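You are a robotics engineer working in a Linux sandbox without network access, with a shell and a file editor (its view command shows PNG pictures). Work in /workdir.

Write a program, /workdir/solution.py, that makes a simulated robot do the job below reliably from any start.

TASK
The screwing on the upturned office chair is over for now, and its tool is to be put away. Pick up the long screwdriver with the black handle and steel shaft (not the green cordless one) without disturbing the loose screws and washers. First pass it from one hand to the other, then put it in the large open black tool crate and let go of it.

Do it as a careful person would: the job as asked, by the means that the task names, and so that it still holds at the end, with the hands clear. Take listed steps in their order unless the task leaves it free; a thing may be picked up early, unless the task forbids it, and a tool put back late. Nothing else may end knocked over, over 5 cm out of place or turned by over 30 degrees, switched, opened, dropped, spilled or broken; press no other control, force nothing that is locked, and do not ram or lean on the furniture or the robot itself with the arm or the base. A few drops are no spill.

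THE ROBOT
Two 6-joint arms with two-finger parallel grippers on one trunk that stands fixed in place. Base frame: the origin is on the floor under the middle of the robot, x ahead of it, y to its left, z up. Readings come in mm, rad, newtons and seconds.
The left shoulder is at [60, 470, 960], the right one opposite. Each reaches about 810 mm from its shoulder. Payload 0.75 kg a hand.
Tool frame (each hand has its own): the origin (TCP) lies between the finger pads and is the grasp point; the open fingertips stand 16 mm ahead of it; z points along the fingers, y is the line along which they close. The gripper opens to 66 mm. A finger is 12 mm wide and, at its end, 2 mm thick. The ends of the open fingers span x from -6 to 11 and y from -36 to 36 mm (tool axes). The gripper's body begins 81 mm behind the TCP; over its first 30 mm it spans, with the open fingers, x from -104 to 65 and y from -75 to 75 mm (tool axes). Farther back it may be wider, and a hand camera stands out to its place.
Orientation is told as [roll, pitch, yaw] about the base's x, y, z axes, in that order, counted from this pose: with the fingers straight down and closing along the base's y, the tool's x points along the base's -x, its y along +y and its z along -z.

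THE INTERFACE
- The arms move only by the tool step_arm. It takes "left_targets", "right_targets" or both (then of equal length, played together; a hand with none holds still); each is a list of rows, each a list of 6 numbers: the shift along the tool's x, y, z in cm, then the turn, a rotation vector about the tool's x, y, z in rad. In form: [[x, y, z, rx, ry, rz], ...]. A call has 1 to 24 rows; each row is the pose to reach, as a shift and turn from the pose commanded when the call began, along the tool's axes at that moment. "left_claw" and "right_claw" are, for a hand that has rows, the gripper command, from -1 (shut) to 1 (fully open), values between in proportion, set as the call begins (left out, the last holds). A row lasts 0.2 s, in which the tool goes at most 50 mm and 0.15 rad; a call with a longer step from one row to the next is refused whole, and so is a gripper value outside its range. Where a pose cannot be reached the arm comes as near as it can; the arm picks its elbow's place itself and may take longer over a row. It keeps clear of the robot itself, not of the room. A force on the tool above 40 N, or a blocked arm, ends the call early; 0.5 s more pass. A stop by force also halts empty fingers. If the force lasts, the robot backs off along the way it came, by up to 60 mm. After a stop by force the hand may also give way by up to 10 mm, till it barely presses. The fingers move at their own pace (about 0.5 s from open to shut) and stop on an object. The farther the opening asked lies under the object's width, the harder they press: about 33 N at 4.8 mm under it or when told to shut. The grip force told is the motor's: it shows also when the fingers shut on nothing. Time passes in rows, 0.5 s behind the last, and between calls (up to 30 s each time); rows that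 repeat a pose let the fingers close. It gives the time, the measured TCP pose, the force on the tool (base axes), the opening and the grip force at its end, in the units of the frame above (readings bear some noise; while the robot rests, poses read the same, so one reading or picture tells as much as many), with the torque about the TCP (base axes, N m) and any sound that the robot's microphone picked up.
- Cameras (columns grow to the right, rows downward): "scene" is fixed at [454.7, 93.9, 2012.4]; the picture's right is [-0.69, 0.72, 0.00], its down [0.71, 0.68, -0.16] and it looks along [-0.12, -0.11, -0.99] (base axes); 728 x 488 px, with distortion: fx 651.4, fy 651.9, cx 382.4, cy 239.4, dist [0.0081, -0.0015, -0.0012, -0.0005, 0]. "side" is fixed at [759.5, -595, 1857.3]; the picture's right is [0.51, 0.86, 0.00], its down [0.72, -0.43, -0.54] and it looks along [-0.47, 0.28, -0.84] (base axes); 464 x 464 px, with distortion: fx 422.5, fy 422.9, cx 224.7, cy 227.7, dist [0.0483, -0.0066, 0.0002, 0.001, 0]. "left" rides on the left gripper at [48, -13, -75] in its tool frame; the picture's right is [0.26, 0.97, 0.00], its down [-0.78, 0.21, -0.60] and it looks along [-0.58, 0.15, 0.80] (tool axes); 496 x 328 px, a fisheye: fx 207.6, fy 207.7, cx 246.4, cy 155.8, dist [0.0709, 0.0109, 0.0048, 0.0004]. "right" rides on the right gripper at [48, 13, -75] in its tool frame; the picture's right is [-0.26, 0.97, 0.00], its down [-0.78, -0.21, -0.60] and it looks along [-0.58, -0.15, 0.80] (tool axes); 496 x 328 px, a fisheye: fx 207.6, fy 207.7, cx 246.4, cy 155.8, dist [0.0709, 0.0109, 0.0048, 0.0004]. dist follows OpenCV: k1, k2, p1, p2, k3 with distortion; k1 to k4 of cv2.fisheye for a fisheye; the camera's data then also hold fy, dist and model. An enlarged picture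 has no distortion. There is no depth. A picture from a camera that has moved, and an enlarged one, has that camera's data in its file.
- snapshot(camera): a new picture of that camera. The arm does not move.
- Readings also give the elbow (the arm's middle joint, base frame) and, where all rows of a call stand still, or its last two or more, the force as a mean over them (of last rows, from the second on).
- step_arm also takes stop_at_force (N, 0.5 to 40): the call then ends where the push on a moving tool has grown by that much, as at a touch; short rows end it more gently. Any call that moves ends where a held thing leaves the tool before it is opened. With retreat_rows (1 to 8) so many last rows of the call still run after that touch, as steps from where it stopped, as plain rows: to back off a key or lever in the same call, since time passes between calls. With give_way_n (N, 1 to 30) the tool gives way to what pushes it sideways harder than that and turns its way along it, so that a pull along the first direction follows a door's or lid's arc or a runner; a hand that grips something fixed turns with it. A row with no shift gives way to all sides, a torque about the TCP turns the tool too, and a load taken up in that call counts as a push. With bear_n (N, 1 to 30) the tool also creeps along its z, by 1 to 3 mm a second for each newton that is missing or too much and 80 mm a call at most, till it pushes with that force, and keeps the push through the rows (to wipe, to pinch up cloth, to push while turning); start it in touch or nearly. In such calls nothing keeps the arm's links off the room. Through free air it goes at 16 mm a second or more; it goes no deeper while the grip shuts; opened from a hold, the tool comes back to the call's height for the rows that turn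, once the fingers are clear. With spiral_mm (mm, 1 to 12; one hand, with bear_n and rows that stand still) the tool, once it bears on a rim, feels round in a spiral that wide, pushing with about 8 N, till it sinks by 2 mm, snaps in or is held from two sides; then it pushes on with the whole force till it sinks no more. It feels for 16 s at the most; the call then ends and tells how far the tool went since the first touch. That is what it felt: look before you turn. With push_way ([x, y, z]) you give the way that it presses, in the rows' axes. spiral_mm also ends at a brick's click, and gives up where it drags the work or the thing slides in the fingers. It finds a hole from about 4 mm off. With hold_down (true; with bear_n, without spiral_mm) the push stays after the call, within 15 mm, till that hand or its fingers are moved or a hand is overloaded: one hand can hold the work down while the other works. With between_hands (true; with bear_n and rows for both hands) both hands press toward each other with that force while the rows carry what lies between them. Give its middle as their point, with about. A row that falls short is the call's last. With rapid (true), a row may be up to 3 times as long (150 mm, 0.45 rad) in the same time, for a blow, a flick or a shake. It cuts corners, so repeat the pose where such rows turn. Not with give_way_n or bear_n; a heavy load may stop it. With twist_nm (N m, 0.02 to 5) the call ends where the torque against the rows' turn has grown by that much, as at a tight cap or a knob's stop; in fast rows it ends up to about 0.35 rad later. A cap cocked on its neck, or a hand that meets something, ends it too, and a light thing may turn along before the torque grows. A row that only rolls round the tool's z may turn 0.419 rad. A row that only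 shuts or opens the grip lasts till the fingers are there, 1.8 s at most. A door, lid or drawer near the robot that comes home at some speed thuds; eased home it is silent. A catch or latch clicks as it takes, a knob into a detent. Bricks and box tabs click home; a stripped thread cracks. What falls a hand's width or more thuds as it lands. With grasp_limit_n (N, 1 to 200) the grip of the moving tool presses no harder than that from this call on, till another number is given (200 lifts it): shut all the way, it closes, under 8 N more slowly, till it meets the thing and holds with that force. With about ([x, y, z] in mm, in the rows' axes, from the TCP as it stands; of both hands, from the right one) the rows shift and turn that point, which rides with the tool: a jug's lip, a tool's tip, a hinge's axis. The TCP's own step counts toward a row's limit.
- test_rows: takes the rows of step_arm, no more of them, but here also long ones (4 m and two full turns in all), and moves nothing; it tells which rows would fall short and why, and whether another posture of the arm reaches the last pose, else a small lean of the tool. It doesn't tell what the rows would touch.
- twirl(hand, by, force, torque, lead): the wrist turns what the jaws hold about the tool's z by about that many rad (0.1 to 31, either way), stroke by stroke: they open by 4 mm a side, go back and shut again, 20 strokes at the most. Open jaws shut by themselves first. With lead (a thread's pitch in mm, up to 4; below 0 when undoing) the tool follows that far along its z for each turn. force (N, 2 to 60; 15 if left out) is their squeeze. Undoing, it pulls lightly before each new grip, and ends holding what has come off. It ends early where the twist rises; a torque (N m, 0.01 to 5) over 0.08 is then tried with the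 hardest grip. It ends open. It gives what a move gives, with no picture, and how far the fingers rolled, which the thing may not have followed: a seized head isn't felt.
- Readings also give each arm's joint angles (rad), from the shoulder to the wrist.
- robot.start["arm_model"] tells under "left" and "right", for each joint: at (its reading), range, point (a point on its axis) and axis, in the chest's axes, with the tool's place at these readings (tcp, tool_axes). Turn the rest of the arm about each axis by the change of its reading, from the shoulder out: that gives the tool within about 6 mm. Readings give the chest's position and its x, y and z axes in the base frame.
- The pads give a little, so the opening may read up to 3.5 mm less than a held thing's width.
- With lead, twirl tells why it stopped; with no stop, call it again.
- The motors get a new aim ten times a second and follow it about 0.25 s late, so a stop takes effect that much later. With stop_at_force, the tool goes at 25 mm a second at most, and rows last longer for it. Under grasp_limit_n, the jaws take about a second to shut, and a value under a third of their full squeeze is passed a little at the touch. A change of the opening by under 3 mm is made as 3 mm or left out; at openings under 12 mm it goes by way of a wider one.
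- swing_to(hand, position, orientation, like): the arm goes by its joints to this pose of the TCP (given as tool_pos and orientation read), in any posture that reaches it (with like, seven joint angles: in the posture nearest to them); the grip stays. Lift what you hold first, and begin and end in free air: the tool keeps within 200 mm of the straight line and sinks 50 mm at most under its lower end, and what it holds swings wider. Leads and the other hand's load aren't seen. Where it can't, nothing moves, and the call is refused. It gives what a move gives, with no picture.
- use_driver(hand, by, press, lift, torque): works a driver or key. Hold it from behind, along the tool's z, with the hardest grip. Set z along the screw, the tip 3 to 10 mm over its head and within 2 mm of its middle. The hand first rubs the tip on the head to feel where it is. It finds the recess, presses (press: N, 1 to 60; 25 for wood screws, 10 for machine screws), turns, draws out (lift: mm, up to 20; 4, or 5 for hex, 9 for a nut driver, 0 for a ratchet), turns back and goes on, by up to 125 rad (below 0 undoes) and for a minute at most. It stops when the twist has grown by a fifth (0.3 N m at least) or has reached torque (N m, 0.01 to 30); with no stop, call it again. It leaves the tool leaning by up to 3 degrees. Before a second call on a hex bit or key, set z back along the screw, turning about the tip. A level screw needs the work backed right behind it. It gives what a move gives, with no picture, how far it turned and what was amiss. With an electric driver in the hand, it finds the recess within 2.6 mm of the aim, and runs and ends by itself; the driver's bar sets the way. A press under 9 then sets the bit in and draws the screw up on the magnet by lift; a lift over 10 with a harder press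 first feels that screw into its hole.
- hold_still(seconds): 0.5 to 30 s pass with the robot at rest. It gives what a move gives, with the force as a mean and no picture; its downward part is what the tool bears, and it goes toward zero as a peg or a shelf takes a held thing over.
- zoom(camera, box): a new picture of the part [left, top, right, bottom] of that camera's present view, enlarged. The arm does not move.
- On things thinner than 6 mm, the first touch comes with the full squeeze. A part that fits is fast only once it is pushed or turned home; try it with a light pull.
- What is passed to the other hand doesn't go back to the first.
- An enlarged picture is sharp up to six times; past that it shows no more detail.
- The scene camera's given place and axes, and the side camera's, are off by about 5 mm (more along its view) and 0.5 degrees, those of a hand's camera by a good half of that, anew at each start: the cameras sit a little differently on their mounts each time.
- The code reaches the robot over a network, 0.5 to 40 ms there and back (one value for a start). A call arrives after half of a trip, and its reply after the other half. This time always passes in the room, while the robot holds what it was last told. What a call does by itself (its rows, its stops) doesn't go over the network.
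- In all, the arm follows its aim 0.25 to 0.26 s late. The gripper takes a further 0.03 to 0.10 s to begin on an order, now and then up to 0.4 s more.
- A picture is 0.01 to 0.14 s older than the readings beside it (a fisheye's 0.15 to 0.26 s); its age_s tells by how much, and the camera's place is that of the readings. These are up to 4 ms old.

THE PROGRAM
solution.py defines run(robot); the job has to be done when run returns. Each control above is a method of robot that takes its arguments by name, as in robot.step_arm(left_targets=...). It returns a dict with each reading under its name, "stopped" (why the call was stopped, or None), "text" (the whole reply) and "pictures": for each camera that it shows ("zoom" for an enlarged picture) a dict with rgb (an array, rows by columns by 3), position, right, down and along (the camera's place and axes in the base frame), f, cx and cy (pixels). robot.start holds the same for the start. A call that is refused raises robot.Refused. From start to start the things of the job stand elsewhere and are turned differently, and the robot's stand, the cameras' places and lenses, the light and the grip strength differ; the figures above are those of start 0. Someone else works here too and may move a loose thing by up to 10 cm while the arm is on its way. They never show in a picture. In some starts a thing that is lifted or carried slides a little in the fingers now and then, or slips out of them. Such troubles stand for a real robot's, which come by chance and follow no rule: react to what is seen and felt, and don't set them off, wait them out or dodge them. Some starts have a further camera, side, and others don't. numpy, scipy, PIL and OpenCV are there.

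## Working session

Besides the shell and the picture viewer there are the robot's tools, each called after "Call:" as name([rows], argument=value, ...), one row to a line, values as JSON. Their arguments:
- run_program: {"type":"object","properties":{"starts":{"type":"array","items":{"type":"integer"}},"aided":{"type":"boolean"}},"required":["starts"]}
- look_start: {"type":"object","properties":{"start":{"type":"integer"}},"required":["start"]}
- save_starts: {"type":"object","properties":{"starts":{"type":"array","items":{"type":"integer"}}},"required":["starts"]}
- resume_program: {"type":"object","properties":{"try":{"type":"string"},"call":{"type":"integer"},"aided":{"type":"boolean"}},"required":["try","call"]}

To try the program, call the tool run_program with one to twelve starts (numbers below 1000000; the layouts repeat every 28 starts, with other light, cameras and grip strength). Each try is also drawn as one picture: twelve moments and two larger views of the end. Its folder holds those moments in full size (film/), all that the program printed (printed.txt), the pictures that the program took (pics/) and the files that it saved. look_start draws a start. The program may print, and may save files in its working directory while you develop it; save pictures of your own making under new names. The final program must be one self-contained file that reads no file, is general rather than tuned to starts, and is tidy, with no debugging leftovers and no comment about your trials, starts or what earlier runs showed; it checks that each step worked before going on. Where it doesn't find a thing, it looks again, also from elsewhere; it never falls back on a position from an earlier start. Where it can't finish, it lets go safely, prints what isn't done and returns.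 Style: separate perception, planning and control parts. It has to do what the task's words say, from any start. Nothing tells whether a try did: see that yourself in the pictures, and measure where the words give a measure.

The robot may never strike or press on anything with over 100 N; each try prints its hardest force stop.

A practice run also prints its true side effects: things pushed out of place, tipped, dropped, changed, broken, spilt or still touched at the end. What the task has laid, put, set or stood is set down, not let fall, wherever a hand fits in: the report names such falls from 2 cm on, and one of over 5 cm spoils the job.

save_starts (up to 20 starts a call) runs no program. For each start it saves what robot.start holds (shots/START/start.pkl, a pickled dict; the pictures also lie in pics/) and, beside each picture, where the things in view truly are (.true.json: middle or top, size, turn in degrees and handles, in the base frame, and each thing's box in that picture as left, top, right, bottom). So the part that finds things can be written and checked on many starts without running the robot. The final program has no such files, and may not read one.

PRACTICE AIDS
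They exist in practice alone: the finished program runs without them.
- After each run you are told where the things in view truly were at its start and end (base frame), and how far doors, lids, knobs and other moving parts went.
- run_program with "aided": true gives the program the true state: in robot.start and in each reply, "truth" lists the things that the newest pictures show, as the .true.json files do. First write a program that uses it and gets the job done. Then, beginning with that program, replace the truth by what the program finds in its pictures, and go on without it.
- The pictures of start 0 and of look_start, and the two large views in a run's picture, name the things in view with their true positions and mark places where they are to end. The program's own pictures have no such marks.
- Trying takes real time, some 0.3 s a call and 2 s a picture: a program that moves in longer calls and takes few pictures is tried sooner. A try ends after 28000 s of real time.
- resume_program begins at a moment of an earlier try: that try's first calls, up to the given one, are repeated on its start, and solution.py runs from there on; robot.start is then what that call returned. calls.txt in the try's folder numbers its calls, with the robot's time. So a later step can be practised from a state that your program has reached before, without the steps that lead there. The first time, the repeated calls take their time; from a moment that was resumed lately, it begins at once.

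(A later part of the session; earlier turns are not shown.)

Call:
run_program(starts=[3018,3019,3020,3021,3022,3023,3024,3025,3026,3027,3028,3029], aided=false)

```text
start 3018: the program ran to its end; ended at 133 s after 64 calls; force stops 0; side effects: none; picture: runs/024_start3018/film.png
truly, at the start (base frame, mm): black screwdriver middle [643.0, -320.0, 838.0], turned -147.0 degrees; open tool crate middle [355.0, 151.0, 800.0], turned 83.0 degrees; castor middle [597.0, -4.0, 1269.0], turned -90.0 degrees; wheels of the front left castor middle [597.0, -6.0, 1282.0], turned to -0.0 degrees (shut 0.0, open 360.0)
truly, at the end (base frame, mm): black screwdriver middle [355.0, 172.0, 767.0], turned -173.0 degrees; open tool crate middle [355.0, 151.0, 800.0], turned 83.0 degrees; scrap of clear wrapping film middle [566.0, -375.0, 830.0], its own corners [[546.0, -338.0, 825.0], [536.0, -406.0, 825.0], [585.0, -409.0, 825.0], [594.0, -350.0, 825.0]], 87% lying open; cross-head screw middle [523.0, 425.0, 758.0], turned 174.0 degrees; red screw tray middle [530.0, 460.0, 762.0], turned -90.0 degrees; front right castor socket middle [546.0, -349.0, 1230.0], turned to 0.0 degrees (shut 0.0, open 360.0); castor middle [546.0, -365.0, 1268.0], turned -90.0 degrees; wheels of the front right castor middle [546.0, -367.0, 1282.0], turned to -0.0 degrees (shut 0.0, open 360.0); cross-head screw middle [615.0, -415.0, 815.0], turned -90.0 degrees; blue washer tray middle [530.0, 620.0, 762.0], turned -90.0 degrees; left bench drawer middle [385.0, 546.0, 623.0], slid to 0.0 (shut 0.0, open 330.0)
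truly, parts that move: wheels of the front left castor turns from 0 (shut) to 360 (open) degrees: -0 at the start, -0 to -0 on the way, -0 at the end; front right castor socket turns from 0 (shut) to 360 (open) degrees: 0 at the start, 0 to 0 on the way, 0 at the end; wheels of the front right castor turns from 0 (shut) to 360 (open) degrees: -0 at the start, -0 to -0 on the way, -0 at the end; left bench drawer slides from 0 (shut) to 330 (open) mm: 0 at the start, 0 to 0 on the way, 0 at the end; screw-out key slides from 0 (shut) to 3 (open) mm: -0 at the start, -0 to -0 on the way, -0 at the end; front right plate thread slides from 0 (shut) to 0 (open) mm: -0 at the start, -0 to -0 on the way, -0 at the end; tilt tension knob turns from 0 (shut) to 1080 (open) degrees: 360 at the start, 360 to 360 on the way, 360 at the end; tilt housing turns from 0 (shut) to 14 (open) degrees: -0 at the start, -0 to -0 on the way, -0 at the end
Done: the screwdriver was passed to the other hand and lies in the crate.

start 3019: the program ran to its end; ended at 147 s after 66 calls; force stops 0; side effects: none; picture: runs/024_start3019/film.png
truly, at the start (base frame, mm): black screwdriver middle [643.0, -370.0, 838.0], turned -147.0 degrees; open tool crate middle [356.0, 23.0, 800.0], turned 90.0 degrees; castor middle [597.0, -54.0, 1269.0], turned -90.0 degrees; wheels of the front left castor middle [597.0, -56.0, 1282.0], turned to -0.0 degrees (shut 0.0, open 360.0); long cross-head screw middle [656.0, -208.0, 829.0], turned -37.0 degrees; right bench drawer middle [384.0, -121.0, 623.0], slid to 0.0 (shut 0.0, open 330.0)
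truly, at the end (base frame, mm): black screwdriver middle [350.0, 26.0, 767.0], turned -1.0 degrees; open tool crate middle [356.0, 23.0, 800.0], turned 90.0 degrees; scrap of clear wrapping film middle [566.0, -425.0, 830.0], its own corners [[546.0, -388.0, 825.0], [536.0, -457.0, 825.0], [585.0, -459.0, 825.0], [594.0, -401.0, 825.0]], 87% lying open; cross-head screw middle [513.0, 442.0, 758.0], turned -114.0 degrees; cross-head screw middle [513.0, 400.0, 758.0], turned -82.0 degrees; cross-head screw middle [518.0, 424.0, 758.0], turned -126.0 degrees; front right castor socket middle [546.0, -399.0, 1230.0], turned to 0.0 degrees (shut 0.0, open 360.0); cross-head screw middle [524.0, 374.0, 758.0], turned 174.0 degrees; red screw tray middle [530.0, 410.0, 762.0], turned -90.0 degrees; washer middle [518.0, 529.0, 755.0], turned -90.0 degrees; cross-head screw middle [542.0, 418.0, 758.0], turned 140.0 degrees; washer middle [513.0, 556.0, 755.0], turned -90.0 degrees; washer middle [508.0, 577.0, 755.0], turned -90.0 degrees; cross-head screw middle [551.0, 377.0, 758.0], turned -54.0 degrees; washer middle [542.0, 528.0, 755.0], turned -90.0 degrees; washer middle [535.0, 551.0, 755.0], turned -90.0 degrees
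truly, parts that move: wheels of the front left castor turns from 0 (shut) to 360 (open) degrees: -0 at the start, -0 to -0 on the way, 0 at the end; right bench drawer slides from 0 (shut) to 330 (open) mm: 0 at the start, 0 to 0 on the way, 0 at the end; wheels of the front right castor turns from 0 (shut) to 360 (open) degrees: -0 at the start, -0 to -0 on the way, 0 at the end; front right castor socket turns from 0 (shut) to 360 (open) degrees: 0 at the start, 0 to 0 on the way, 0 at the end; tilt tension knob turns from 0 (shut) to 1080 (open) degrees: 360 at the start, 360 to 360 on the way, 360 at the end; front right plate thread slides from 0 (shut) to 0 (open) mm: -0 at the start, -0 to -0 on the way, -0 at the end; tilt housing turns from 0 (shut) to 14 (open) degrees: -0 at the start, -0 to -0 on the way, -0 at the end; front left plate thread slides from 0 (shut) to 0 (open) mm: -0 at the start, -0 to -0 on the way, -0 at the end
Done: the screwdriver was passed to the other hand and lies in the crate.

start 3020: the program ran to its end; ended at 129 s after 62 calls; force stops 0; side effects: none; picture: runs/024_start3020/film.png
truly, at the start (base frame, mm): black screwdriver middle [693.0, -320.0, 838.0], turned -147.0 degrees; open tool crate middle [390.0, 204.0, 800.0], turned 89.0 degrees; castor middle [647.0, -4.0, 1269.0], turned -90.0 degrees; wheels of the front left castor middle [647.0, -6.0, 1282.0], turned to -0.0 degrees (shut 0.0, open 360.0)
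truly, at the end (base frame, mm): black screwdriver middle [388.0, 209.0, 767.0], turned -178.0 degrees; open tool crate middle [390.0, 204.0, 800.0], turned 89.0 degrees; cross-head screw middle [563.0, 450.0, 758.0], turned -82.0 degrees; cross-head screw middle [563.0, 492.0, 758.0], turned -114.0 degrees; cross-head screw middle [568.0, 474.0, 758.0], turned -126.0 degrees; cross-head screw middle [573.0, 425.0, 758.0], turned 174.0 degrees; scrap of clear wrapping film middle [616.0, -375.0, 830.0], its own corners [[596.0, -338.0, 825.0], [586.0, -406.0, 825.0], [635.0, -409.0, 825.0], [644.0, -350.0, 825.0]], 87% lying open; red screw tray middle [580.0, 460.0, 762.0], turned -90.0 degrees; cross-head screw middle [592.0, 469.0, 758.0], turned 140.0 degrees; cross-head screw middle [601.0, 427.0, 758.0], turned -54.0 degrees; washer middle [568.0, 580.0, 755.0], turned -90.0 degrees; washer middle [563.0, 606.0, 755.0], turned -90.0 degrees; washer middle [558.0, 627.0, 755.0], turned -90.0 degrees; castor middle [596.0, -365.0, 1268.0], turned -90.0 degrees; wheels of the front right castor middle [596.0, -367.0, 1282.0], turned to -0.0 degrees (shut 0.0, open 360.0); washer middle [592.0, 578.0, 755.0], turned -90.0 degrees
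truly, parts that move: wheels of the front left castor turns from 0 (shut) to 360 (open) degrees: -0 at the start, -0 to -0 on the way, -0 at the end; wheels of the front right castor turns from 0 (shut) to 360 (open) degrees: -0 at the start, -0 to -0 on the way, -0 at the end; left bench drawer slides from 0 (shut) to 330 (open) mm: 0 at the start, 0 to 0 on the way, 0 at the end; front right plate thread slides from 0 (shut) to 0 (open) mm: -0 at the start, -0 to -0 on the way, -0 at the end; tilt tension knob turns from 0 (shut) to 1080 (open) degrees: 360 at the start, 360 to 360 on the way, 360 at the end; tilt housing turns from 0 (shut) to 14 (open) degrees: -0 at the start, -0 to -0 on the way, -0 at the end; front left plate thread slides from 0 (shut) to 0 (open) mm: -0 at the start, -0 to -0 on the way, -0 at the end; right bench drawer slides from 0 (shut) to 330 (open) mm: 0 at the start, 0 to 0 on the way, 0 at the end
Done: the screwdriver was passed to the other hand and lies in the crate.

start 3021: the program ran to its end; ended at 138 s after 66 calls; force stops 0; side effects: none; picture: runs/024_start3021/film.png
truly, at the start (base frame, mm): black screwdriver middle [593.0, -320.0, 838.0], turned -147.0 degrees; open tool crate middle [335.0, 204.0, 800.0], turned -87.0 degrees; castor middle [496.0, -365.0, 1269.0], turned -90.0 degrees; wheels of the front right castor middle [496.0, -367.0, 1282.0], turned to -0.0 degrees (shut 0.0, open 360.0); castor middle [547.0, -4.0, 1269.0], turned -90.0 degrees; wheels of the front left castor middle [547.0, -6.0, 1282.0], turned to -0.0 degrees (shut 0.0, open 360.0); scrap of clear wrapping film middle [516.0, -375.0, 830.0], its own corners [[496.0, -338.0, 825.0], [486.0, -407.0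, 825.0], [535.0, -409.0, 825.0], [544.0, -351.0, 825.0]], 87% lying open; cross-head screw middle [604.0, -181.0, 829.0], turned -62.0 degrees; long cross-head screw middle [606.0, -158.0, 829.0], turned -37.0 degrees; cross-head screw middle [615.0, -187.0, 829.0], turned -78.0 degrees; washer middle [619.0, -199.0, 826.0], turned -90.0 degrees; tilt tension knob middle [690.0, -197.0, 911.0], turned to 360.0 degrees (shut 0.0, open 1080.0)
truly, at the end (base frame, mm): black screwdriver middle [322.0, 214.0, 767.0], turned 6.0 degrees; open tool crate middle [335.0, 204.0, 800.0], turned -87.0 degrees; scrap of clear wrapping film middle [516.0, -375.0, 830.0], its own corners [[496.0, -338.0, 825.0], [486.0, -407.0, 825.0], [535.0, -409.0, 825.0], [544.0, -351.0, 825.0]], 87% lying open; cross-head screw middle [463.0, 450.0, 758.0], turned -81.0 degrees; cross-head screw middle [463.0, 492.0, 758.0], turned -114.0 degrees; cross-head screw middle [468.0, 474.0, 758.0], turned -126.0 degrees; cross-head screw middle [474.0, 425.0, 758.0], turned 174.0 degrees; front right castor socket middle [496.0, -349.0, 1230.0], turned to 0.0 degrees (shut 0.0, open 360.0); red screw tray middle [481.0, 460.0, 762.0], turned -90.0 degrees; cross-head screw middle [492.0, 469.0, 758.0], turned 140.0 degrees; cross-head screw middle [501.0, 427.0, 758.0], turned -54.0 degrees; washer middle [468.0, 579.0, 755.0], turned -90.0 degrees; cross-head screw middle [565.0, -415.0, 815.0], turned -90.0 degrees; castor middle [496.0, -365.0, 1268.0], turned -90.0 degrees; washer middle [463.0, 606.0, 755.0], turned -90.0 degrees; wheels of the front right castor middle [496.0, -367.0, 1282.0], turned to -0.0 degrees (shut 0.0, open 360.0)
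truly, parts that move: wheels of the front right castor turns from 0 (shut) to 360 (open) degrees: -0 at the start, -0 to -0 on the way, -0 at the end; wheels of the front left castor turns from 0 (shut) to 360 (open) degrees: -0 at the start, -0 to -0 on the way, -0 at the end; tilt tension knob turns from 0 (shut) to 1080 (open) degrees: 360 at the start, 360 to 360 on the way, 360 at the end; front right castor socket turns from 0 (shut) to 360 (open) degrees: 0 at the start, 0 to 0 on the way, 0 at the end; front right plate thread slides from 0 (shut) to 0 (open) mm: -0 at the start, -0 to -0 on the way, -0 at the end; tilt housing turns from 0 (shut) to 14 (open) degrees: -0 at the start, -0 to -0 on the way, -0 at the end; front left plate thread slides from 0 (shut) to 0 (open) mm: -0 at the start, -0 to -0 on the way, -0 at the end; driver bit turns from 0 (shut) to 360 (open) degrees: 0 at the start, 0 to 0 on the way, 0 at the end
Done: the screwdriver was passed to the other hand and lies in the crate.

start 3022: the program ran to its end; ended at 132 s after 64 calls; force stops 0; side effects: none; picture: runs/024_start3022/film.png
truly, at the start (base frame, mm): black screwdriver middle [593.0, -270.0, 838.0], turned -147.0 degrees; open tool crate middle [342.0, 49.0, 800.0], turned 92.0 degrees; castor middle [496.0, -315.0, 1269.0], turned -90.0 degrees; wheels of the front right castor middle [496.0, -317.0, 1282.0], turned to -0.0 degrees (shut 0.0, open 360.0); castor middle [547.0, 46.0, 1269.0], turned -90.0 degrees; wheels of the front left castor middle [547.0, 44.0, 1282.0], turned to -0.0 degrees (shut 0.0, open 360.0); cross-head screw middle [658.0, 40.0, 815.0], turned -90.0 degrees; scrap of clear wrapping film middle [516.0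, -325.0, 830.0], its own corners [[496.0, -288.0, 825.0], [486.0, -357.0, 825.0], [535.0, -359.0, 825.0], [544.0, -301.0, 825.0]], 87% lying open; long cross-head screw middle [606.0, -108.0, 829.0], turned -37.0 degrees; cross-head screw middle [604.0, -131.0, 829.0], turned -62.0 degrees; cross-head screw middle [615.0, -137.0, 829.0], turned -78.0 degrees; washer middle [619.0, -149.0, 826.0], turned -90.0 degrees; cross-head screw middle [709.0, -37.0, 829.0], turned 62.0 degrees; cross-head screw middle [704.0, -58.0, 829.0], turned 18.0 degrees; tilt tension knob middle [690.0, -147.0, 911.0], turned to 360.0 degrees (shut 0.0, open 1080.0); cross-head screw middle [565.0, -365.0, 815.0], turned -90.0 degrees
truly, at the end (base frame, mm): black screwdriver middle [311.0, 31.0, 769.0], turned -2.0 degrees; open tool crate middle [342.0, 49.0, 800.0], turned 92.0 degrees; cross-head screw middle [463.0, 500.0, 758.0], turned -82.0 degrees; cross-head screw middle [474.0, 474.0, 758.0], turned 174.0 degrees; cross-head screw middle [468.0, 524.0, 758.0], turned -126.0 degrees; scrap of clear wrapping film middle [516.0, -325.0, 830.0], its own corners [[496.0, -288.0, 825.0], [486.0, -357.0, 825.0], [535.0, -359.0, 825.0], [544.0, -301.0, 825.0]], 87% lying open; cross-head screw middle [463.0, 542.0, 758.0], turned -114.0 degrees; red screw tray middle [480.0, 510.0, 762.0], turned -90.0 degrees; cross-head screw middle [492.0, 518.0, 758.0], turned 140.0 degrees; cross-head screw middle [501.0, 477.0, 758.0], turned -54.0 degrees; front right castor socket middle [496.0, -299.0, 1230.0], turned to 0.0 degrees (shut 0.0, open 360.0); cross-head screw middle [565.0, -365.0, 815.0], turned -90.0 degrees; castor middle [496.0, -315.0, 1268.0], turned -90.0 degrees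; wheels of the front right castor middle [496.0, -317.0, 1282.0], turned to -0.0 degrees (shut 0.0, open 360.0); blue washer tray middle [480.0, 670.0, 762.0], turned -90.0 degrees; driver bit middle [590.0, 512.0, 770.0], turned to 0.0 degrees (shut 0.0, open 360.0)
truly, parts that move: wheels of the front right castor turns from 0 (shut) to 360 (open) degrees: -0 at the start, -0 to -0 on the way, -0 at the end; wheels of the front left castor turns from 0 (shut) to 360 (open) degrees: -0 at the start, -0 to -0 on the way, -0 at the end; tilt tension knob turns from 0 (shut) to 1080 (open) degrees: 360 at the start, 360 to 360 on the way, 360 at the end; front right castor socket turns from 0 (shut) to 360 (open) degrees: 0 at the start, 0 to 0 on the way, 0 at the end; front right plate thread slides from 0 (shut) to 0 (open) mm: -0 at the start, -0 to -0 on the way, -0 at the end; tilt housing turns from 0 (shut) to 14 (open) degrees: -0 at the start, -0 to -0 on the way, -0 at the end; front left plate thread slides from 0 (shut) to 0 (open) mm: -0 at the start, -0 to -0 on the way, -0 at the end; left front armrest thread slides from 0 (shut) to 0 (open) mm: -0 at the start, -0 to -0 on the way, -0 at the end
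Done: the screwdriver was passed to the other hand and lies in the crate.

start 3023: the program ran to its end; ended at 130 s after 63 calls; force stops 0; side effects: none; picture: runs/024_start3023/film.png
truly, at the start (base frame, mm): black screwdriver middle [693.0, -370.0, 838.0], turned -147.0 degrees; open tool crate middle [360.0, -19.0, 800.0], turned 85.0 degrees; front right castor socket middle [596.0, -399.0, 1230.0], turned to 0.0 degrees (shut 0.0, open 360.0); castor middle [596.0, -415.0, 1269.0], turned -90.0 degrees; wheels of the front right castor middle [596.0, -417.0, 1282.0], turned to -0.0 degrees (shut 0.0, open 360.0); castor middle [647.0, -54.0, 1269.0], turned -90.0 degrees; wheels of the front left castor middle [647.0, -56.0, 1282.0], turned to -0.0 degrees (shut 0.0, open 360.0); scrap of clear wrapping film middle [616.0, -425.0, 830.0], its own corners [[596.0, -388.0, 825.0], [586.0, -457.0, 825.0], [635.0, -459.0, 825.0], [644.0, -401.0, 825.0]], 87% lying open
truly, at the end (base frame, mm): black screwdriver middle [352.0, -25.0, 769.0], turned -1.0 degrees; open tool crate middle [356.0, -18.0, 800.0], turned 85.0 degrees; scrap of clear wrapping film middle [616.0, -425.0, 830.0], its own corners [[596.0, -388.0, 825.0], [586.0, -457.0, 825.0], [635.0, -459.0, 825.0], [644.0, -401.0, 825.0]], 87% lying open; front right castor socket middle [596.0, -399.0, 1230.0], turned to 0.0 degrees (shut 0.0, open 360.0); red screw tray middle [580.0, 410.0, 762.0], turned -90.0 degrees; blue washer tray middle [580.0, 570.0, 762.0], turned -90.0 degrees; castor middle [596.0, -415.0, 1268.0], turned -90.0 degrees; wheels of the front right castor middle [596.0, -417.0, 1282.0], turned to -0.0 degrees (shut 0.0, open 360.0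); cross-head screw middle [665.0, -465.0, 815.0], turned -90.0 degrees
truly, parts that move: front right castor socket turns from 0 (shut) to 360 (open) degrees: 0 at the start, 0 to 0 on the way, 0 at the end; wheels of the front right castor turns from 0 (shut) to 360 (open) degrees: -0 at the start, -0 to -0 on the way, -0 at the end; wheels of the front left castor turns from 0 (shut) to 360 (open) degrees: -0 at the start, -0 to -0 on the way, 0 at the end; left bench drawer slides from 0 (shut) to 330 (open) mm: 0 at the start, 0 to 0 on the way, 0 at the end; tilt tension knob turns from 0 (shut) to 1080 (open) degrees: 360 at the start, 360 to 360 on the way, 360 at the end; front right plate thread slides from 0 (shut) to 0 (open) mm: -0 at the start, -0 to -0 on the way, -0 at the end; tilt housing turns from 0 (shut) to 14 (open) degrees: -0 at the start, -0 to -0 on the way, -0 at the end; front left plate thread slides from 0 (shut) to 0 (open) mm: -0 at the start, -0 to -0 on the way, -0 at the end
Done: the screwdriver was passed to the other hand and lies in the crate.

start 3024: the program ran to its end; ended at 140 s after 67 calls; force stops 0; side effects: none; picture: runs/024_start3024/film.png
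truly, at the start (base frame, mm): black screwdriver middle [593.0, -320.0, 838.0], turned -147.0 degrees; open tool crate middle [319.0, 208.0, 800.0], turned 92.0 degrees; castor middle [547.0, -4.0, 1269.0], turned -90.0 degrees; wheels of the front left castor middle [547.0, -6.0, 1282.0], turned to -0.0 degrees (shut 0.0, open 360.0); long cross-head screw middle [606.0, -158.0, 829.0], turned -37.0 degrees; cross-head screw middle [604.0, -181.0, 829.0], turned -62.0 degrees; cross-head screw middle [615.0, -187.0, 829.0], turned -78.0 degrees; cross-head screw middle [474.0, 424.0, 758.0], turned 174.0 degrees
truly, at the end (base frame, mm): black screwdriver middle [313.0, 201.0, 767.0], turned 4.0 degrees; open tool crate middle [319.0, 208.0, 800.0], turned 92.0 degrees; scrap of clear wrapping film middle [516.0, -375.0, 830.0], its own corners [[496.0, -338.0, 825.0], [486.0, -407.0, 825.0], [535.0, -409.0, 825.0], [544.0, -351.0, 825.0]], 87% lying open; cross-head screw middle [463.0, 450.0, 758.0], turned -82.0 degrees; cross-head screw middle [463.0, 492.0, 758.0], turned -114.0 degrees; cross-head screw middle [468.0, 474.0, 758.0], turned -126.0 degrees; cross-head screw middle [474.0, 424.0, 758.0], turned 174.0 degrees; red screw tray middle [480.0, 460.0, 762.0], turned -90.0 degrees; cross-head screw middle [492.0, 468.0, 758.0], turned 140.0 degrees; cross-head screw middle [501.0, 427.0, 758.0], turned -54.0 degrees; washer middle [468.0, 579.0, 755.0], turned -90.0 degrees; cross-head screw middle [565.0, -415.0, 815.0], turned -90.0 degrees; castor middle [496.0, -365.0, 1268.0], turned -90.0 degrees; wheels of the front right castor middle [496.0, -367.0, 1282.0], turned to -0.0 degrees (shut 0.0, open 360.0); washer middle [463.0, 606.0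, 755.0], turned -90.0 degrees; washer middle [492.0, 578.0, 755.0], turned -90.0 degrees
truly, parts that move: wheels of the front left castor turns from 0 (shut) to 360 (open) degrees: -0 at the start, -0 to -0 on the way, -0 at the end; wheels of the front right castor turns from 0 (shut) to 360 (open) degrees: -0 at the start, -0 to -0 on the way, -0 at the end; tilt tension knob turns from 0 (shut) to 1080 (open) degrees: 360 at the start, 360 to 360 on the way, 360 at the end; front right plate thread slides from 0 (shut) to 0 (open) mm: -0 at the start, -0 to -0 on the way, -0 at the end; tilt housing turns from 0 (shut) to 14 (open) degrees: -0 at the start, -0 to -0 on the way, -0 at the end; front left plate thread slides from 0 (shut) to 0 (open) mm: -0 at the start, -0 to -0 on the way, -0 at the end; driver bit turns from 0 (shut) to 360 (open) degrees: 0 at the start, 0 to 0 on the way, 0 at the end
Done: the screwdriver was passed to the other hand and lies in the crate.

start 3025: the program ran to its end; ended at 134 s after 63 calls; force stops 0; side effects: none; picture: runs/024_start3025/film.png
truly, at the start (base frame, mm): black screwdriver middle [643.0, -370.0, 838.0], turned -147.0 degrees; open tool crate middle [332.0, 86.0, 800.0], turned -87.0 degrees; castor middle [597.0, -54.0, 1269.0], turned -90.0 degrees; wheels of the front left castor middle [597.0, -56.0, 1282.0], turned to -0.0 degrees (shut 0.0, open 360.0); cross-head screw middle [708.0, -60.0, 815.0], turned -90.0 degrees; right bench drawer middle [385.0, -121.0, 623.0], slid to 0.0 (shut 0.0, open 330.0); long cross-head screw middle [656.0, -208.0, 829.0], turned -37.0 degrees
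truly, at the end (base frame, mm): black screwdriver middle [334.0, 82.0, 767.0], turned 6.0 degrees; open tool crate middle [332.0, 86.0, 800.0], turned -87.0 degrees; scrap of clear wrapping film middle [566.0, -425.0, 830.0], its own corners [[546.0, -388.0, 825.0], [536.0, -456.0, 825.0], [585.0, -459.0, 825.0], [594.0, -400.0, 825.0]], 87% lying open; cross-head screw middle [513.0, 442.0, 758.0], turned -114.0 degrees; cross-head screw middle [513.0, 400.0, 758.0], turned -82.0 degrees; cross-head screw middle [518.0, 424.0, 758.0], turned -126.0 degrees; cross-head screw middle [523.0, 375.0, 758.0], turned 174.0 degrees; red screw tray middle [530.0, 410.0, 762.0], turned -90.0 degrees; washer middle [518.0, 530.0, 755.0], turned -90.0 degrees; cross-head screw middle [542.0, 419.0, 758.0], turned 140.0 degrees; washer middle [513.0, 556.0, 755.0], turned -90.0 degrees; washer middle [508.0, 577.0, 755.0], turned -90.0 degrees; cross-head screw middle [551.0, 377.0, 758.0], turned -54.0 degrees; castor middle [546.0, -415.0, 1268.0], turned -90.0 degrees; washer middle [542.0, 528.0, 755.0], turned -90.0 degrees; washer middle [535.0, 551.0, 755.0], turned -90.0 degrees
truly, parts that move: wheels of the front left castor turns from 0 (shut) to 360 (open) degrees: -0 at the start, -0 to -0 on the way, -0 at the end; right bench drawer slides from 0 (shut) to 330 (open) mm: 0 at the start, 0 to 0 on the way, 0 at the end; wheels of the front right castor turns from 0 (shut) to 360 (open) degrees: -0 at the start, -0 to -0 on the way, -0 at the end; tilt tension knob turns from 0 (shut) to 1080 (open) degrees: 360 at the start, 360 to 360 on the way, 360 at the end; front right plate thread slides from 0 (shut) to 0 (open) mm: -0 at the start, -0 to -0 on the way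, -0 at the end; tilt housing turns from 0 (shut) to 14 (open) degrees: -0 at the start, -0 to -0 on the way, -0 at the end; front left plate thread slides from 0 (shut) to 0 (open) mm: -0 at the start, -0 to -0 on the way, -0 at the end; left bench drawer slides from 0 (shut) to 330 (open) mm: 0 at the start, 0 to 0 on the way, 0 at the end
Done: the screwdriver was passed to the other hand and lies in the crate.

start 3026: the program ran to its end; ended at 132 s after 63 calls; force stops 0; side effects: none; picture: runs/024_start3026/film.png
truly, at the start (base frame, mm): black screwdriver middle [643.0, -370.0, 838.0], turned -147.0 degrees; open tool crate middle [313.0, 102.0, 800.0], turned 87.0 degrees; castor middle [597.0, -54.0, 1269.0], turned -90.0 degrees; wheels of the front left castor middle [597.0, -56.0, 1282.0], turned to -0.0 degrees (shut 0.0, open 360.0); cross-head screw middle [708.0, -60.0, 815.0], turned -90.0 degrees
truly, at the end (base frame, mm): black screwdriver middle [307.0, 110.0, 767.0], turned 178.0 degrees; open tool crate middle [313.0, 102.0, 800.0], turned 87.0 degrees; scrap of clear wrapping film middle [566.0, -425.0, 830.0], its own corners [[546.0, -388.0, 825.0], [536.0, -456.0, 825.0], [585.0, -459.0, 825.0], [594.0, -400.0, 825.0]], 87% lying open; cross-head screw middle [513.0, 442.0, 758.0], turned -114.0 degrees; cross-head screw middle [513.0, 400.0, 758.0], turned -82.0 degrees; cross-head screw middle [518.0, 424.0, 758.0], turned -126.0 degrees; cross-head screw middle [523.0, 375.0, 758.0], turned 174.0 degrees; red screw tray middle [530.0, 410.0, 762.0], turned -90.0 degrees; washer middle [518.0, 530.0, 755.0], turned -90.0 degrees; cross-head screw middle [542.0, 419.0, 758.0], turned 140.0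 degrees; washer middle [513.0, 556.0, 755.0], turned -90.0 degrees; washer middle [508.0, 577.0, 755.0], turned -90.0 degrees; cross-head screw middle [551.0, 377.0, 758.0], turned -54.0 degrees; washer middle [542.0, 528.0, 755.0], turned -90.0 degrees; castor middle [546.0, -415.0, 1268.0], turned -90.0 degrees; washer middle [535.0, 551.0, 755.0], turned -90.0 degrees
truly, parts that move: wheels of the front left castor turns from 0 (shut) to 360 (open) degrees: -0 at the start, -0 to -0 on the way, 0 at the end; wheels of the front right castor turns from 0 (shut) to 360 (open) degrees: -0 at the start, -0 to -0 on the way, -0 at the end; tilt tension knob turns from 0 (shut) to 1080 (open) degrees: 360 at the start, 360 to 360 on the way, 360 at the end; front right plate thread slides from 0 (shut) to 0 (open) mm: -0 at the start, -0 to -0 on the way, -0 at the end; tilt housing turns from 0 (shut) to 14 (open) degrees: -0 at the start, -0 to -0 on the way, -0 at the end; front left plate thread slides from 0 (shut) to 0 (open) mm: -0 at the start, -0 to -0 on the way, -0 at the end; right bench drawer slides from 0 (shut) to 330 (open) mm: 0 at the start, 0 to 0 on the way, 0 at the end
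Done: the screwdriver was passed to the other hand and lies in the crate.

start 3027: the program ran to its end; ended at 140 s after 64 calls; force stops 0; side effects: none; picture: runs/024_start3027/film.png
truly, at the start (base frame, mm): black screwdriver middle [593.0, -320.0, 838.0], turned -147.0 degrees; open tool crate middle [303.0, 84.0, 800.0], turned 90.0 degrees; castor middle [547.0, -4.0, 1269.0], turned -90.0 degrees; wheels of the front left castor middle [547.0, -6.0, 1282.0], turned to -0.0 degrees (shut 0.0, open 360.0)
truly, at the end (base frame, mm): black screwdriver middle [310.0, 87.0, 767.0], turned 4.0 degrees; open tool crate middle [303.0, 84.0, 800.0], turned 90.0 degrees; scrap of clear wrapping film middle [516.0, -375.0, 830.0], its own corners [[496.0, -338.0, 825.0], [486.0, -407.0, 825.0], [535.0, -409.0, 825.0], [544.0, -351.0, 825.0]], 87% lying open; cross-head screw middle [463.0, 450.0, 758.0], turned -82.0 degrees; cross-head screw middle [463.0, 492.0, 758.0], turned -114.0 degrees; cross-head screw middle [468.0, 474.0, 758.0], turned -126.0 degrees; cross-head screw middle [474.0, 424.0, 758.0], turned 174.0 degrees; red screw tray middle [480.0, 460.0, 762.0], turned -90.0 degrees; cross-head screw middle [492.0, 468.0, 758.0], turned 140.0 degrees; cross-head screw middle [501.0, 427.0, 758.0], turned -54.0 degrees; washer middle [468.0, 579.0, 755.0], turned -90.0 degrees; cross-head screw middle [565.0, -415.0, 815.0], turned -90.0 degrees; castor middle [496.0, -365.0, 1268.0], turned -90.0 degrees; wheels of the front right castor middle [496.0, -367.0, 1282.0], turned to -0.0 degrees (shut 0.0, open 360.0); washer middle [463.0, 606.0, 755.0], turned -90.0 degrees; washer middle [492.0, 578.0, 755.0],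 turned -90.0 degrees
truly, parts that move: wheels of the front left castor turns from 0 (shut) to 360 (open) degrees: -0 at the start, -0 to -0 on the way, -0 at the end; wheels of the front right castor turns from 0 (shut) to 360 (open) degrees: -0 at the start, -0 to -0 on the way, -0 at the end; tilt tension knob turns from 0 (shut) to 1080 (open) degrees: 360 at the start, 360 to 360 on the way, 360 at the end; front right plate thread slides from 0 (shut) to 0 (open) mm: -0 at the start, -0 to -0 on the way, -0 at the end; tilt housing turns from 0 (shut) to 14 (open) degrees: -0 at the start, -0 to -0 on the way, -0 at the end; front left plate thread slides from 0 (shut) to 0 (open) mm: -0 at the start, -0 to -0 on the way, -0 at the end
Done: the screwdriver was passed to the other hand and lies in the crate.

start 3028: the program ran to its end; ended at 142 s after 70 calls; force stops 0; side effects: none; picture: runs/024_start3028/film.png
truly, at the start (base frame, mm): black screwdriver middle [643.0, -270.0, 838.0], turned -147.0 degrees; open tool crate middle [342.0, 224.0, 800.0], turned 92.0 degrees; castor middle [597.0, 46.0, 1269.0], turned -90.0 degrees; wheels of the front left castor middle [597.0, 44.0, 1282.0], turned to -0.0 degrees (shut 0.0, open 360.0)
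truly, at the end (base frame, mm): black screwdriver middle [323.0, 206.0, 769.0], turned 2.0 degrees; open tool crate middle [342.0, 224.0, 800.0], turned 92.0 degrees; cross-head screw middle [513.0, 500.0, 758.0], turned -82.0 degrees; cross-head screw middle [523.0, 475.0, 758.0], turned 174.0 degrees; cross-head screw middle [518.0, 524.0, 758.0], turned -126.0 degrees; cross-head screw middle [513.0, 542.0, 758.0], turned -114.0 degrees; scrap of clear wrapping film middle [566.0, -325.0, 830.0], its own corners [[546.0, -288.0, 825.0], [536.0, -356.0, 825.0], [585.0, -359.0, 825.0], [594.0, -300.0, 825.0]], 87% lying open; red screw tray middle [530.0, 510.0, 762.0], turned -90.0 degrees; cross-head screw middle [542.0, 519.0, 758.0], turned 140.0 degrees; cross-head screw middle [551.0, 477.0, 758.0], turned -54.0 degrees; washer middle [518.0, 630.0, 755.0], turned -90.0 degrees; cross-head screw middle [615.0, -365.0, 815.0], turned -90.0 degrees; castor middle [546.0, -315.0, 1268.0], turned -90.0 degrees; wheels of the front right castor middle [546.0, -317.0, 1282.0], turned to -0.0 degrees (shut 0.0, open 360.0); washer middle [542.0, 628.0, 755.0], turned -90.0 degrees; blue washer tray middle [530.0, 670.0, 762.0], turned -90.0 degrees
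truly, parts that move: wheels of the front left castor turns from 0 (shut) to 360 (open) degrees: -0 at the start, -0 to -0 on the way, -0 at the end; front right castor socket turns from 0 (shut) to 360 (open) degrees: 0 at the start, 0 to 0 on the way, 0 at the end; wheels of the front right castor turns from 0 (shut) to 360 (open) degrees: -0 at the start, -0 to -0 on the way, -0 at the end; tilt tension knob turns from 0 (shut) to 1080 (open) degrees: 360 at the start, 360 to 360 on the way, 360 at the end; front right plate thread slides from 0 (shut) to 0 (open) mm: -0 at the start, -0 to -0 on the way, -0 at the end; tilt housing turns from 0 (shut) to 14 (open) degrees: -0 at the start, -0 to -0 on the way, -0 at the end; front left plate thread slides from 0 (shut) to 0 (open) mm: -0 at the start, -0 to -0 on the way, -0 at the end; right bench drawer slides from 0 (shut) to 330 (open) mm: 0 at the start, 0 to 0 on the way, 0 at the end
Done: the screwdriver was passed to the other hand and lies in the crate.

start 3029: the program ran to its end; ended at 128 s after 62 calls; force stops 0; side effects: none; picture: runs/024_start3029/film.png
truly, at the start (base frame, mm): black screwdriver middle [693.0, -320.0, 838.0], turned -147.0 degrees; open tool crate middle [352.0, 180.0, 800.0], turned -91.0 degrees; castor middle [647.0, -4.0, 1269.0], turned -90.0 degrees; wheels of the front left castor middle [647.0, -6.0, 1282.0], turned to -0.0 degrees (shut 0.0, open 360.0)
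truly, at the end (base frame, mm): black screwdriver middle [346.0, 191.0, 769.0], turned -179.0 degrees; open tool crate middle [352.0, 180.0, 800.0], turned -91.0 degrees; cross-head screw middle [563.0, 450.0, 758.0], turned -82.0 degrees; cross-head screw middle [563.0, 492.0, 758.0], turned -114.0 degrees; cross-head screw middle [568.0, 474.0, 758.0], turned -126.0 degrees; cross-head screw middle [574.0, 424.0, 758.0], turned 174.0 degrees; scrap of clear wrapping film middle [616.0, -375.0, 830.0], its own corners [[596.0, -338.0, 825.0], [586.0, -407.0, 825.0], [635.0, -409.0, 825.0], [644.0, -351.0, 825.0]], 87% lying open; red screw tray middle [580.0, 460.0, 762.0], turned -90.0 degrees; cross-head screw middle [592.0, 468.0, 758.0], turned 140.0 degrees; washer middle [568.0, 579.0, 755.0], turned -90.0 degrees; cross-head screw middle [601.0, 427.0, 758.0], turned -54.0 degrees; washer middle [563.0, 606.0, 755.0], turned -90.0 degrees; washer middle [558.0, 627.0, 755.0], turned -90.0 degrees; castor middle [596.0, -365.0, 1268.0], turned -90.0 degrees; wheels of the front right castor middle [596.0, -367.0, 1282.0], turned to -0.0 degrees (shut 0.0, open 360.0); washer middle [592.0, 578.0, 755.0], turned -90.0 degrees
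truly, parts that move: wheels of the front left castor turns from 0 (shut) to 360 (open) degrees: -0 at the start, -0 to -0 on the way, -0 at the end; wheels of the front right castor turns from 0 (shut) to 360 (open) degrees: -0 at the start, -0 to -0 on the way, -0 at the end; left bench drawer slides from 0 (shut) to 330 (open) mm: 0 at the start, 0 to 0 on the way, 0 at the end; tilt tension knob turns from 0 (shut) to 1080 (open) degrees: 360 at the start, 360 to 360 on the way, 360 at the end; front right plate thread slides from 0 (shut) to 0 (open) mm: -0 at the start, -0 to -0 on the way, -0 at the end; tilt housing turns from 0 (shut) to 14 (open) degrees: -0 at the start, -0 to -0 on the way, -0 at the end; front left plate thread slides from 0 (shut) to 0 (open) mm: -0 at the start, -0 to -0 on the way, -0 at the end; right bench drawer slides from 0 (shut) to 330 (open) mm: 0 at the start, 0 to 0 on the way, 0 at the end
Done: the screwdriver was passed to the other hand and lies in the crate.
```

View /workdir/runs/024_start3023/film.png

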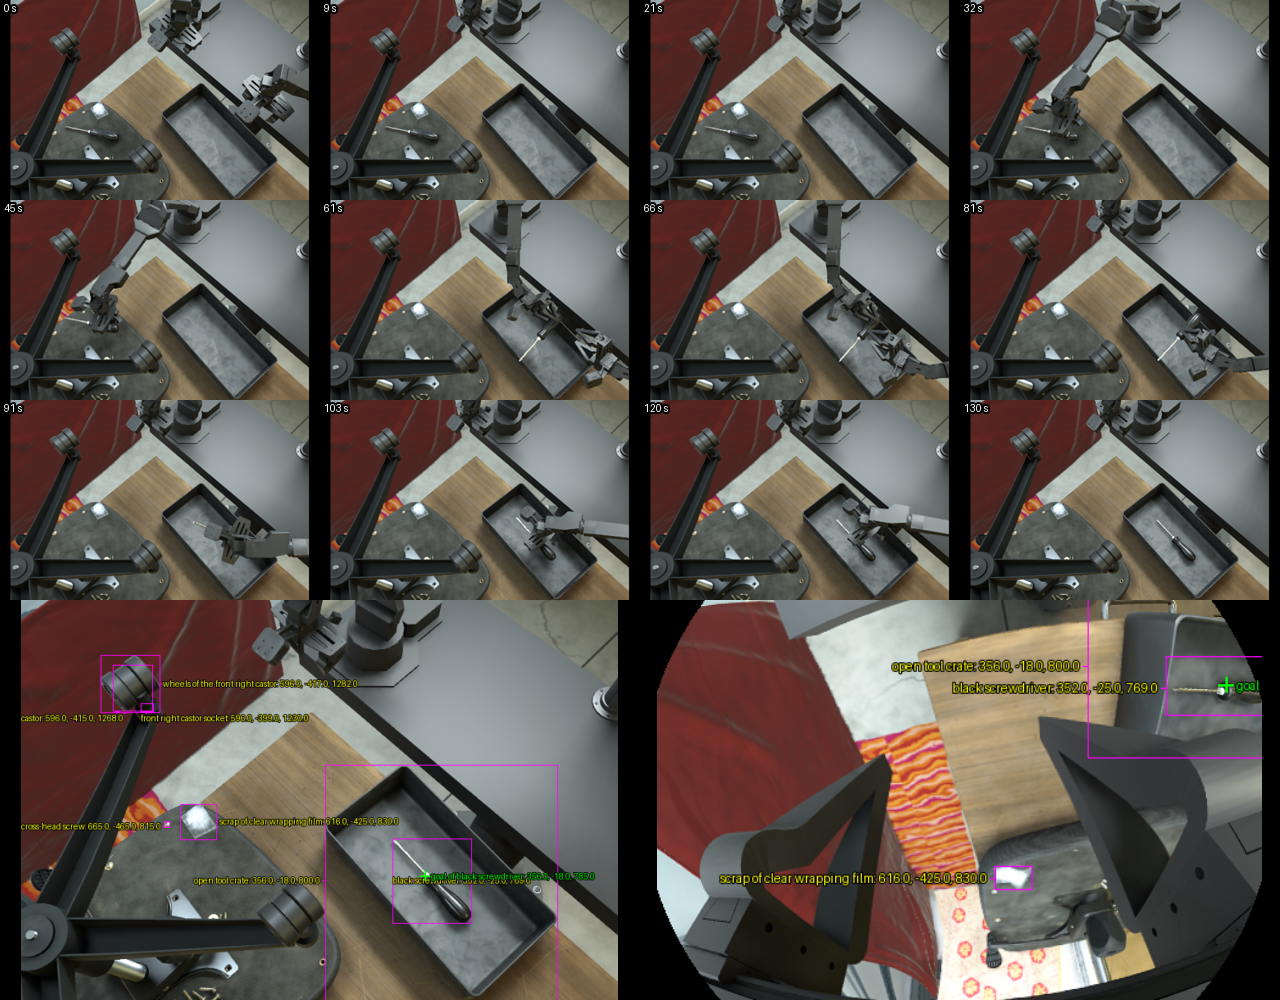

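```bash
cd /workdir && md5sum solution.py dev/final_023.py && for d in runs/024_start30*; do echo "$d: $(wc -l < $d/printed.txt) line(s): $(tr '\n' ' ' < $d/printed.txt | cut -c1-160)"; done; echo; cut -c1-170 runs/024_start3023/calls.txt | tail -32
```

```text
2b4ab88f36a8d8a0b18afc2b1ad7bd41  solution.py
2b4ab88f36a8d8a0b18afc2b1ad7bd41  dev/final_023.py
runs/024_start3018: 1 line(s): Done: the screwdriver was passed to the other hand and lies in the crate. 
runs/024_start3019: 1 line(s): Done: the screwdriver was passed to the other hand and lies in the crate. 
runs/024_start3020: 1 line(s): Done: the screwdriver was passed to the other hand and lies in the crate. 
runs/024_start3021: 1 line(s): Done: the screwdriver was passed to the other hand and lies in the crate. 
runs/024_start3022: 1 line(s): Done: the screwdriver was passed to the other hand and lies in the crate. 
runs/024_start3023: 1 line(s): Done: the screwdriver was passed to the other hand and lies in the crate. 
runs/024_start3024: 1 line(s): Done: the screwdriver was passed to the other hand and lies in the crate. 
runs/024_start3025: 1 line(s): Done: the screwdriver was passed to the other hand and lies in the crate. 
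runs/024_start3026: 1 line(s): Done: the screwdriver was passed to the other hand and lies in the crate. 
runs/024_start3027: 1 line(s): Done: the screwdriver was passed to the other hand and lies in the crate. 
runs/024_start3028: 1 line(s): Done: the screwdriver was passed to the other hand and lies in the crate. 
runs/024_start3029: 1 line(s): Done: the screwdriver was passed to the other hand and lies in the crate. 

32 65.8 s step_arm
33 65.8 s snapshot
34 68.7 s step_arm
35 68.7 s snapshot
36 70.8 s step_arm
37 73.2 s step_arm
38 76.1 s step_arm
39 81.2 s step_arm
40 81.2 s snapshot
41 83.6 s step_arm
42 83.6 s snapshot
43 83.6 s snapshot
44 91.0 s step_arm
45 94.7 s step_arm
46 94.7 s snapshot
47 94.8 s snapshot
48 96.8 s snapshot
49 97.3 s snapshot
50 99.7 s step_arm
51 103.0 s step_arm
52 105.5 s step_arm
53 108.0 s step_arm
54 110.5 s step_arm
55 113.1 s step_arm
56 114.2 s step_arm
57 115.5 s step_arm
58 119.6 s step_arm
59 121.2 s step_arm
60 121.2 s snapshot
61 123.2 s step_arm
62 128.6 s step_arm
63 130.5 s step_arm
```

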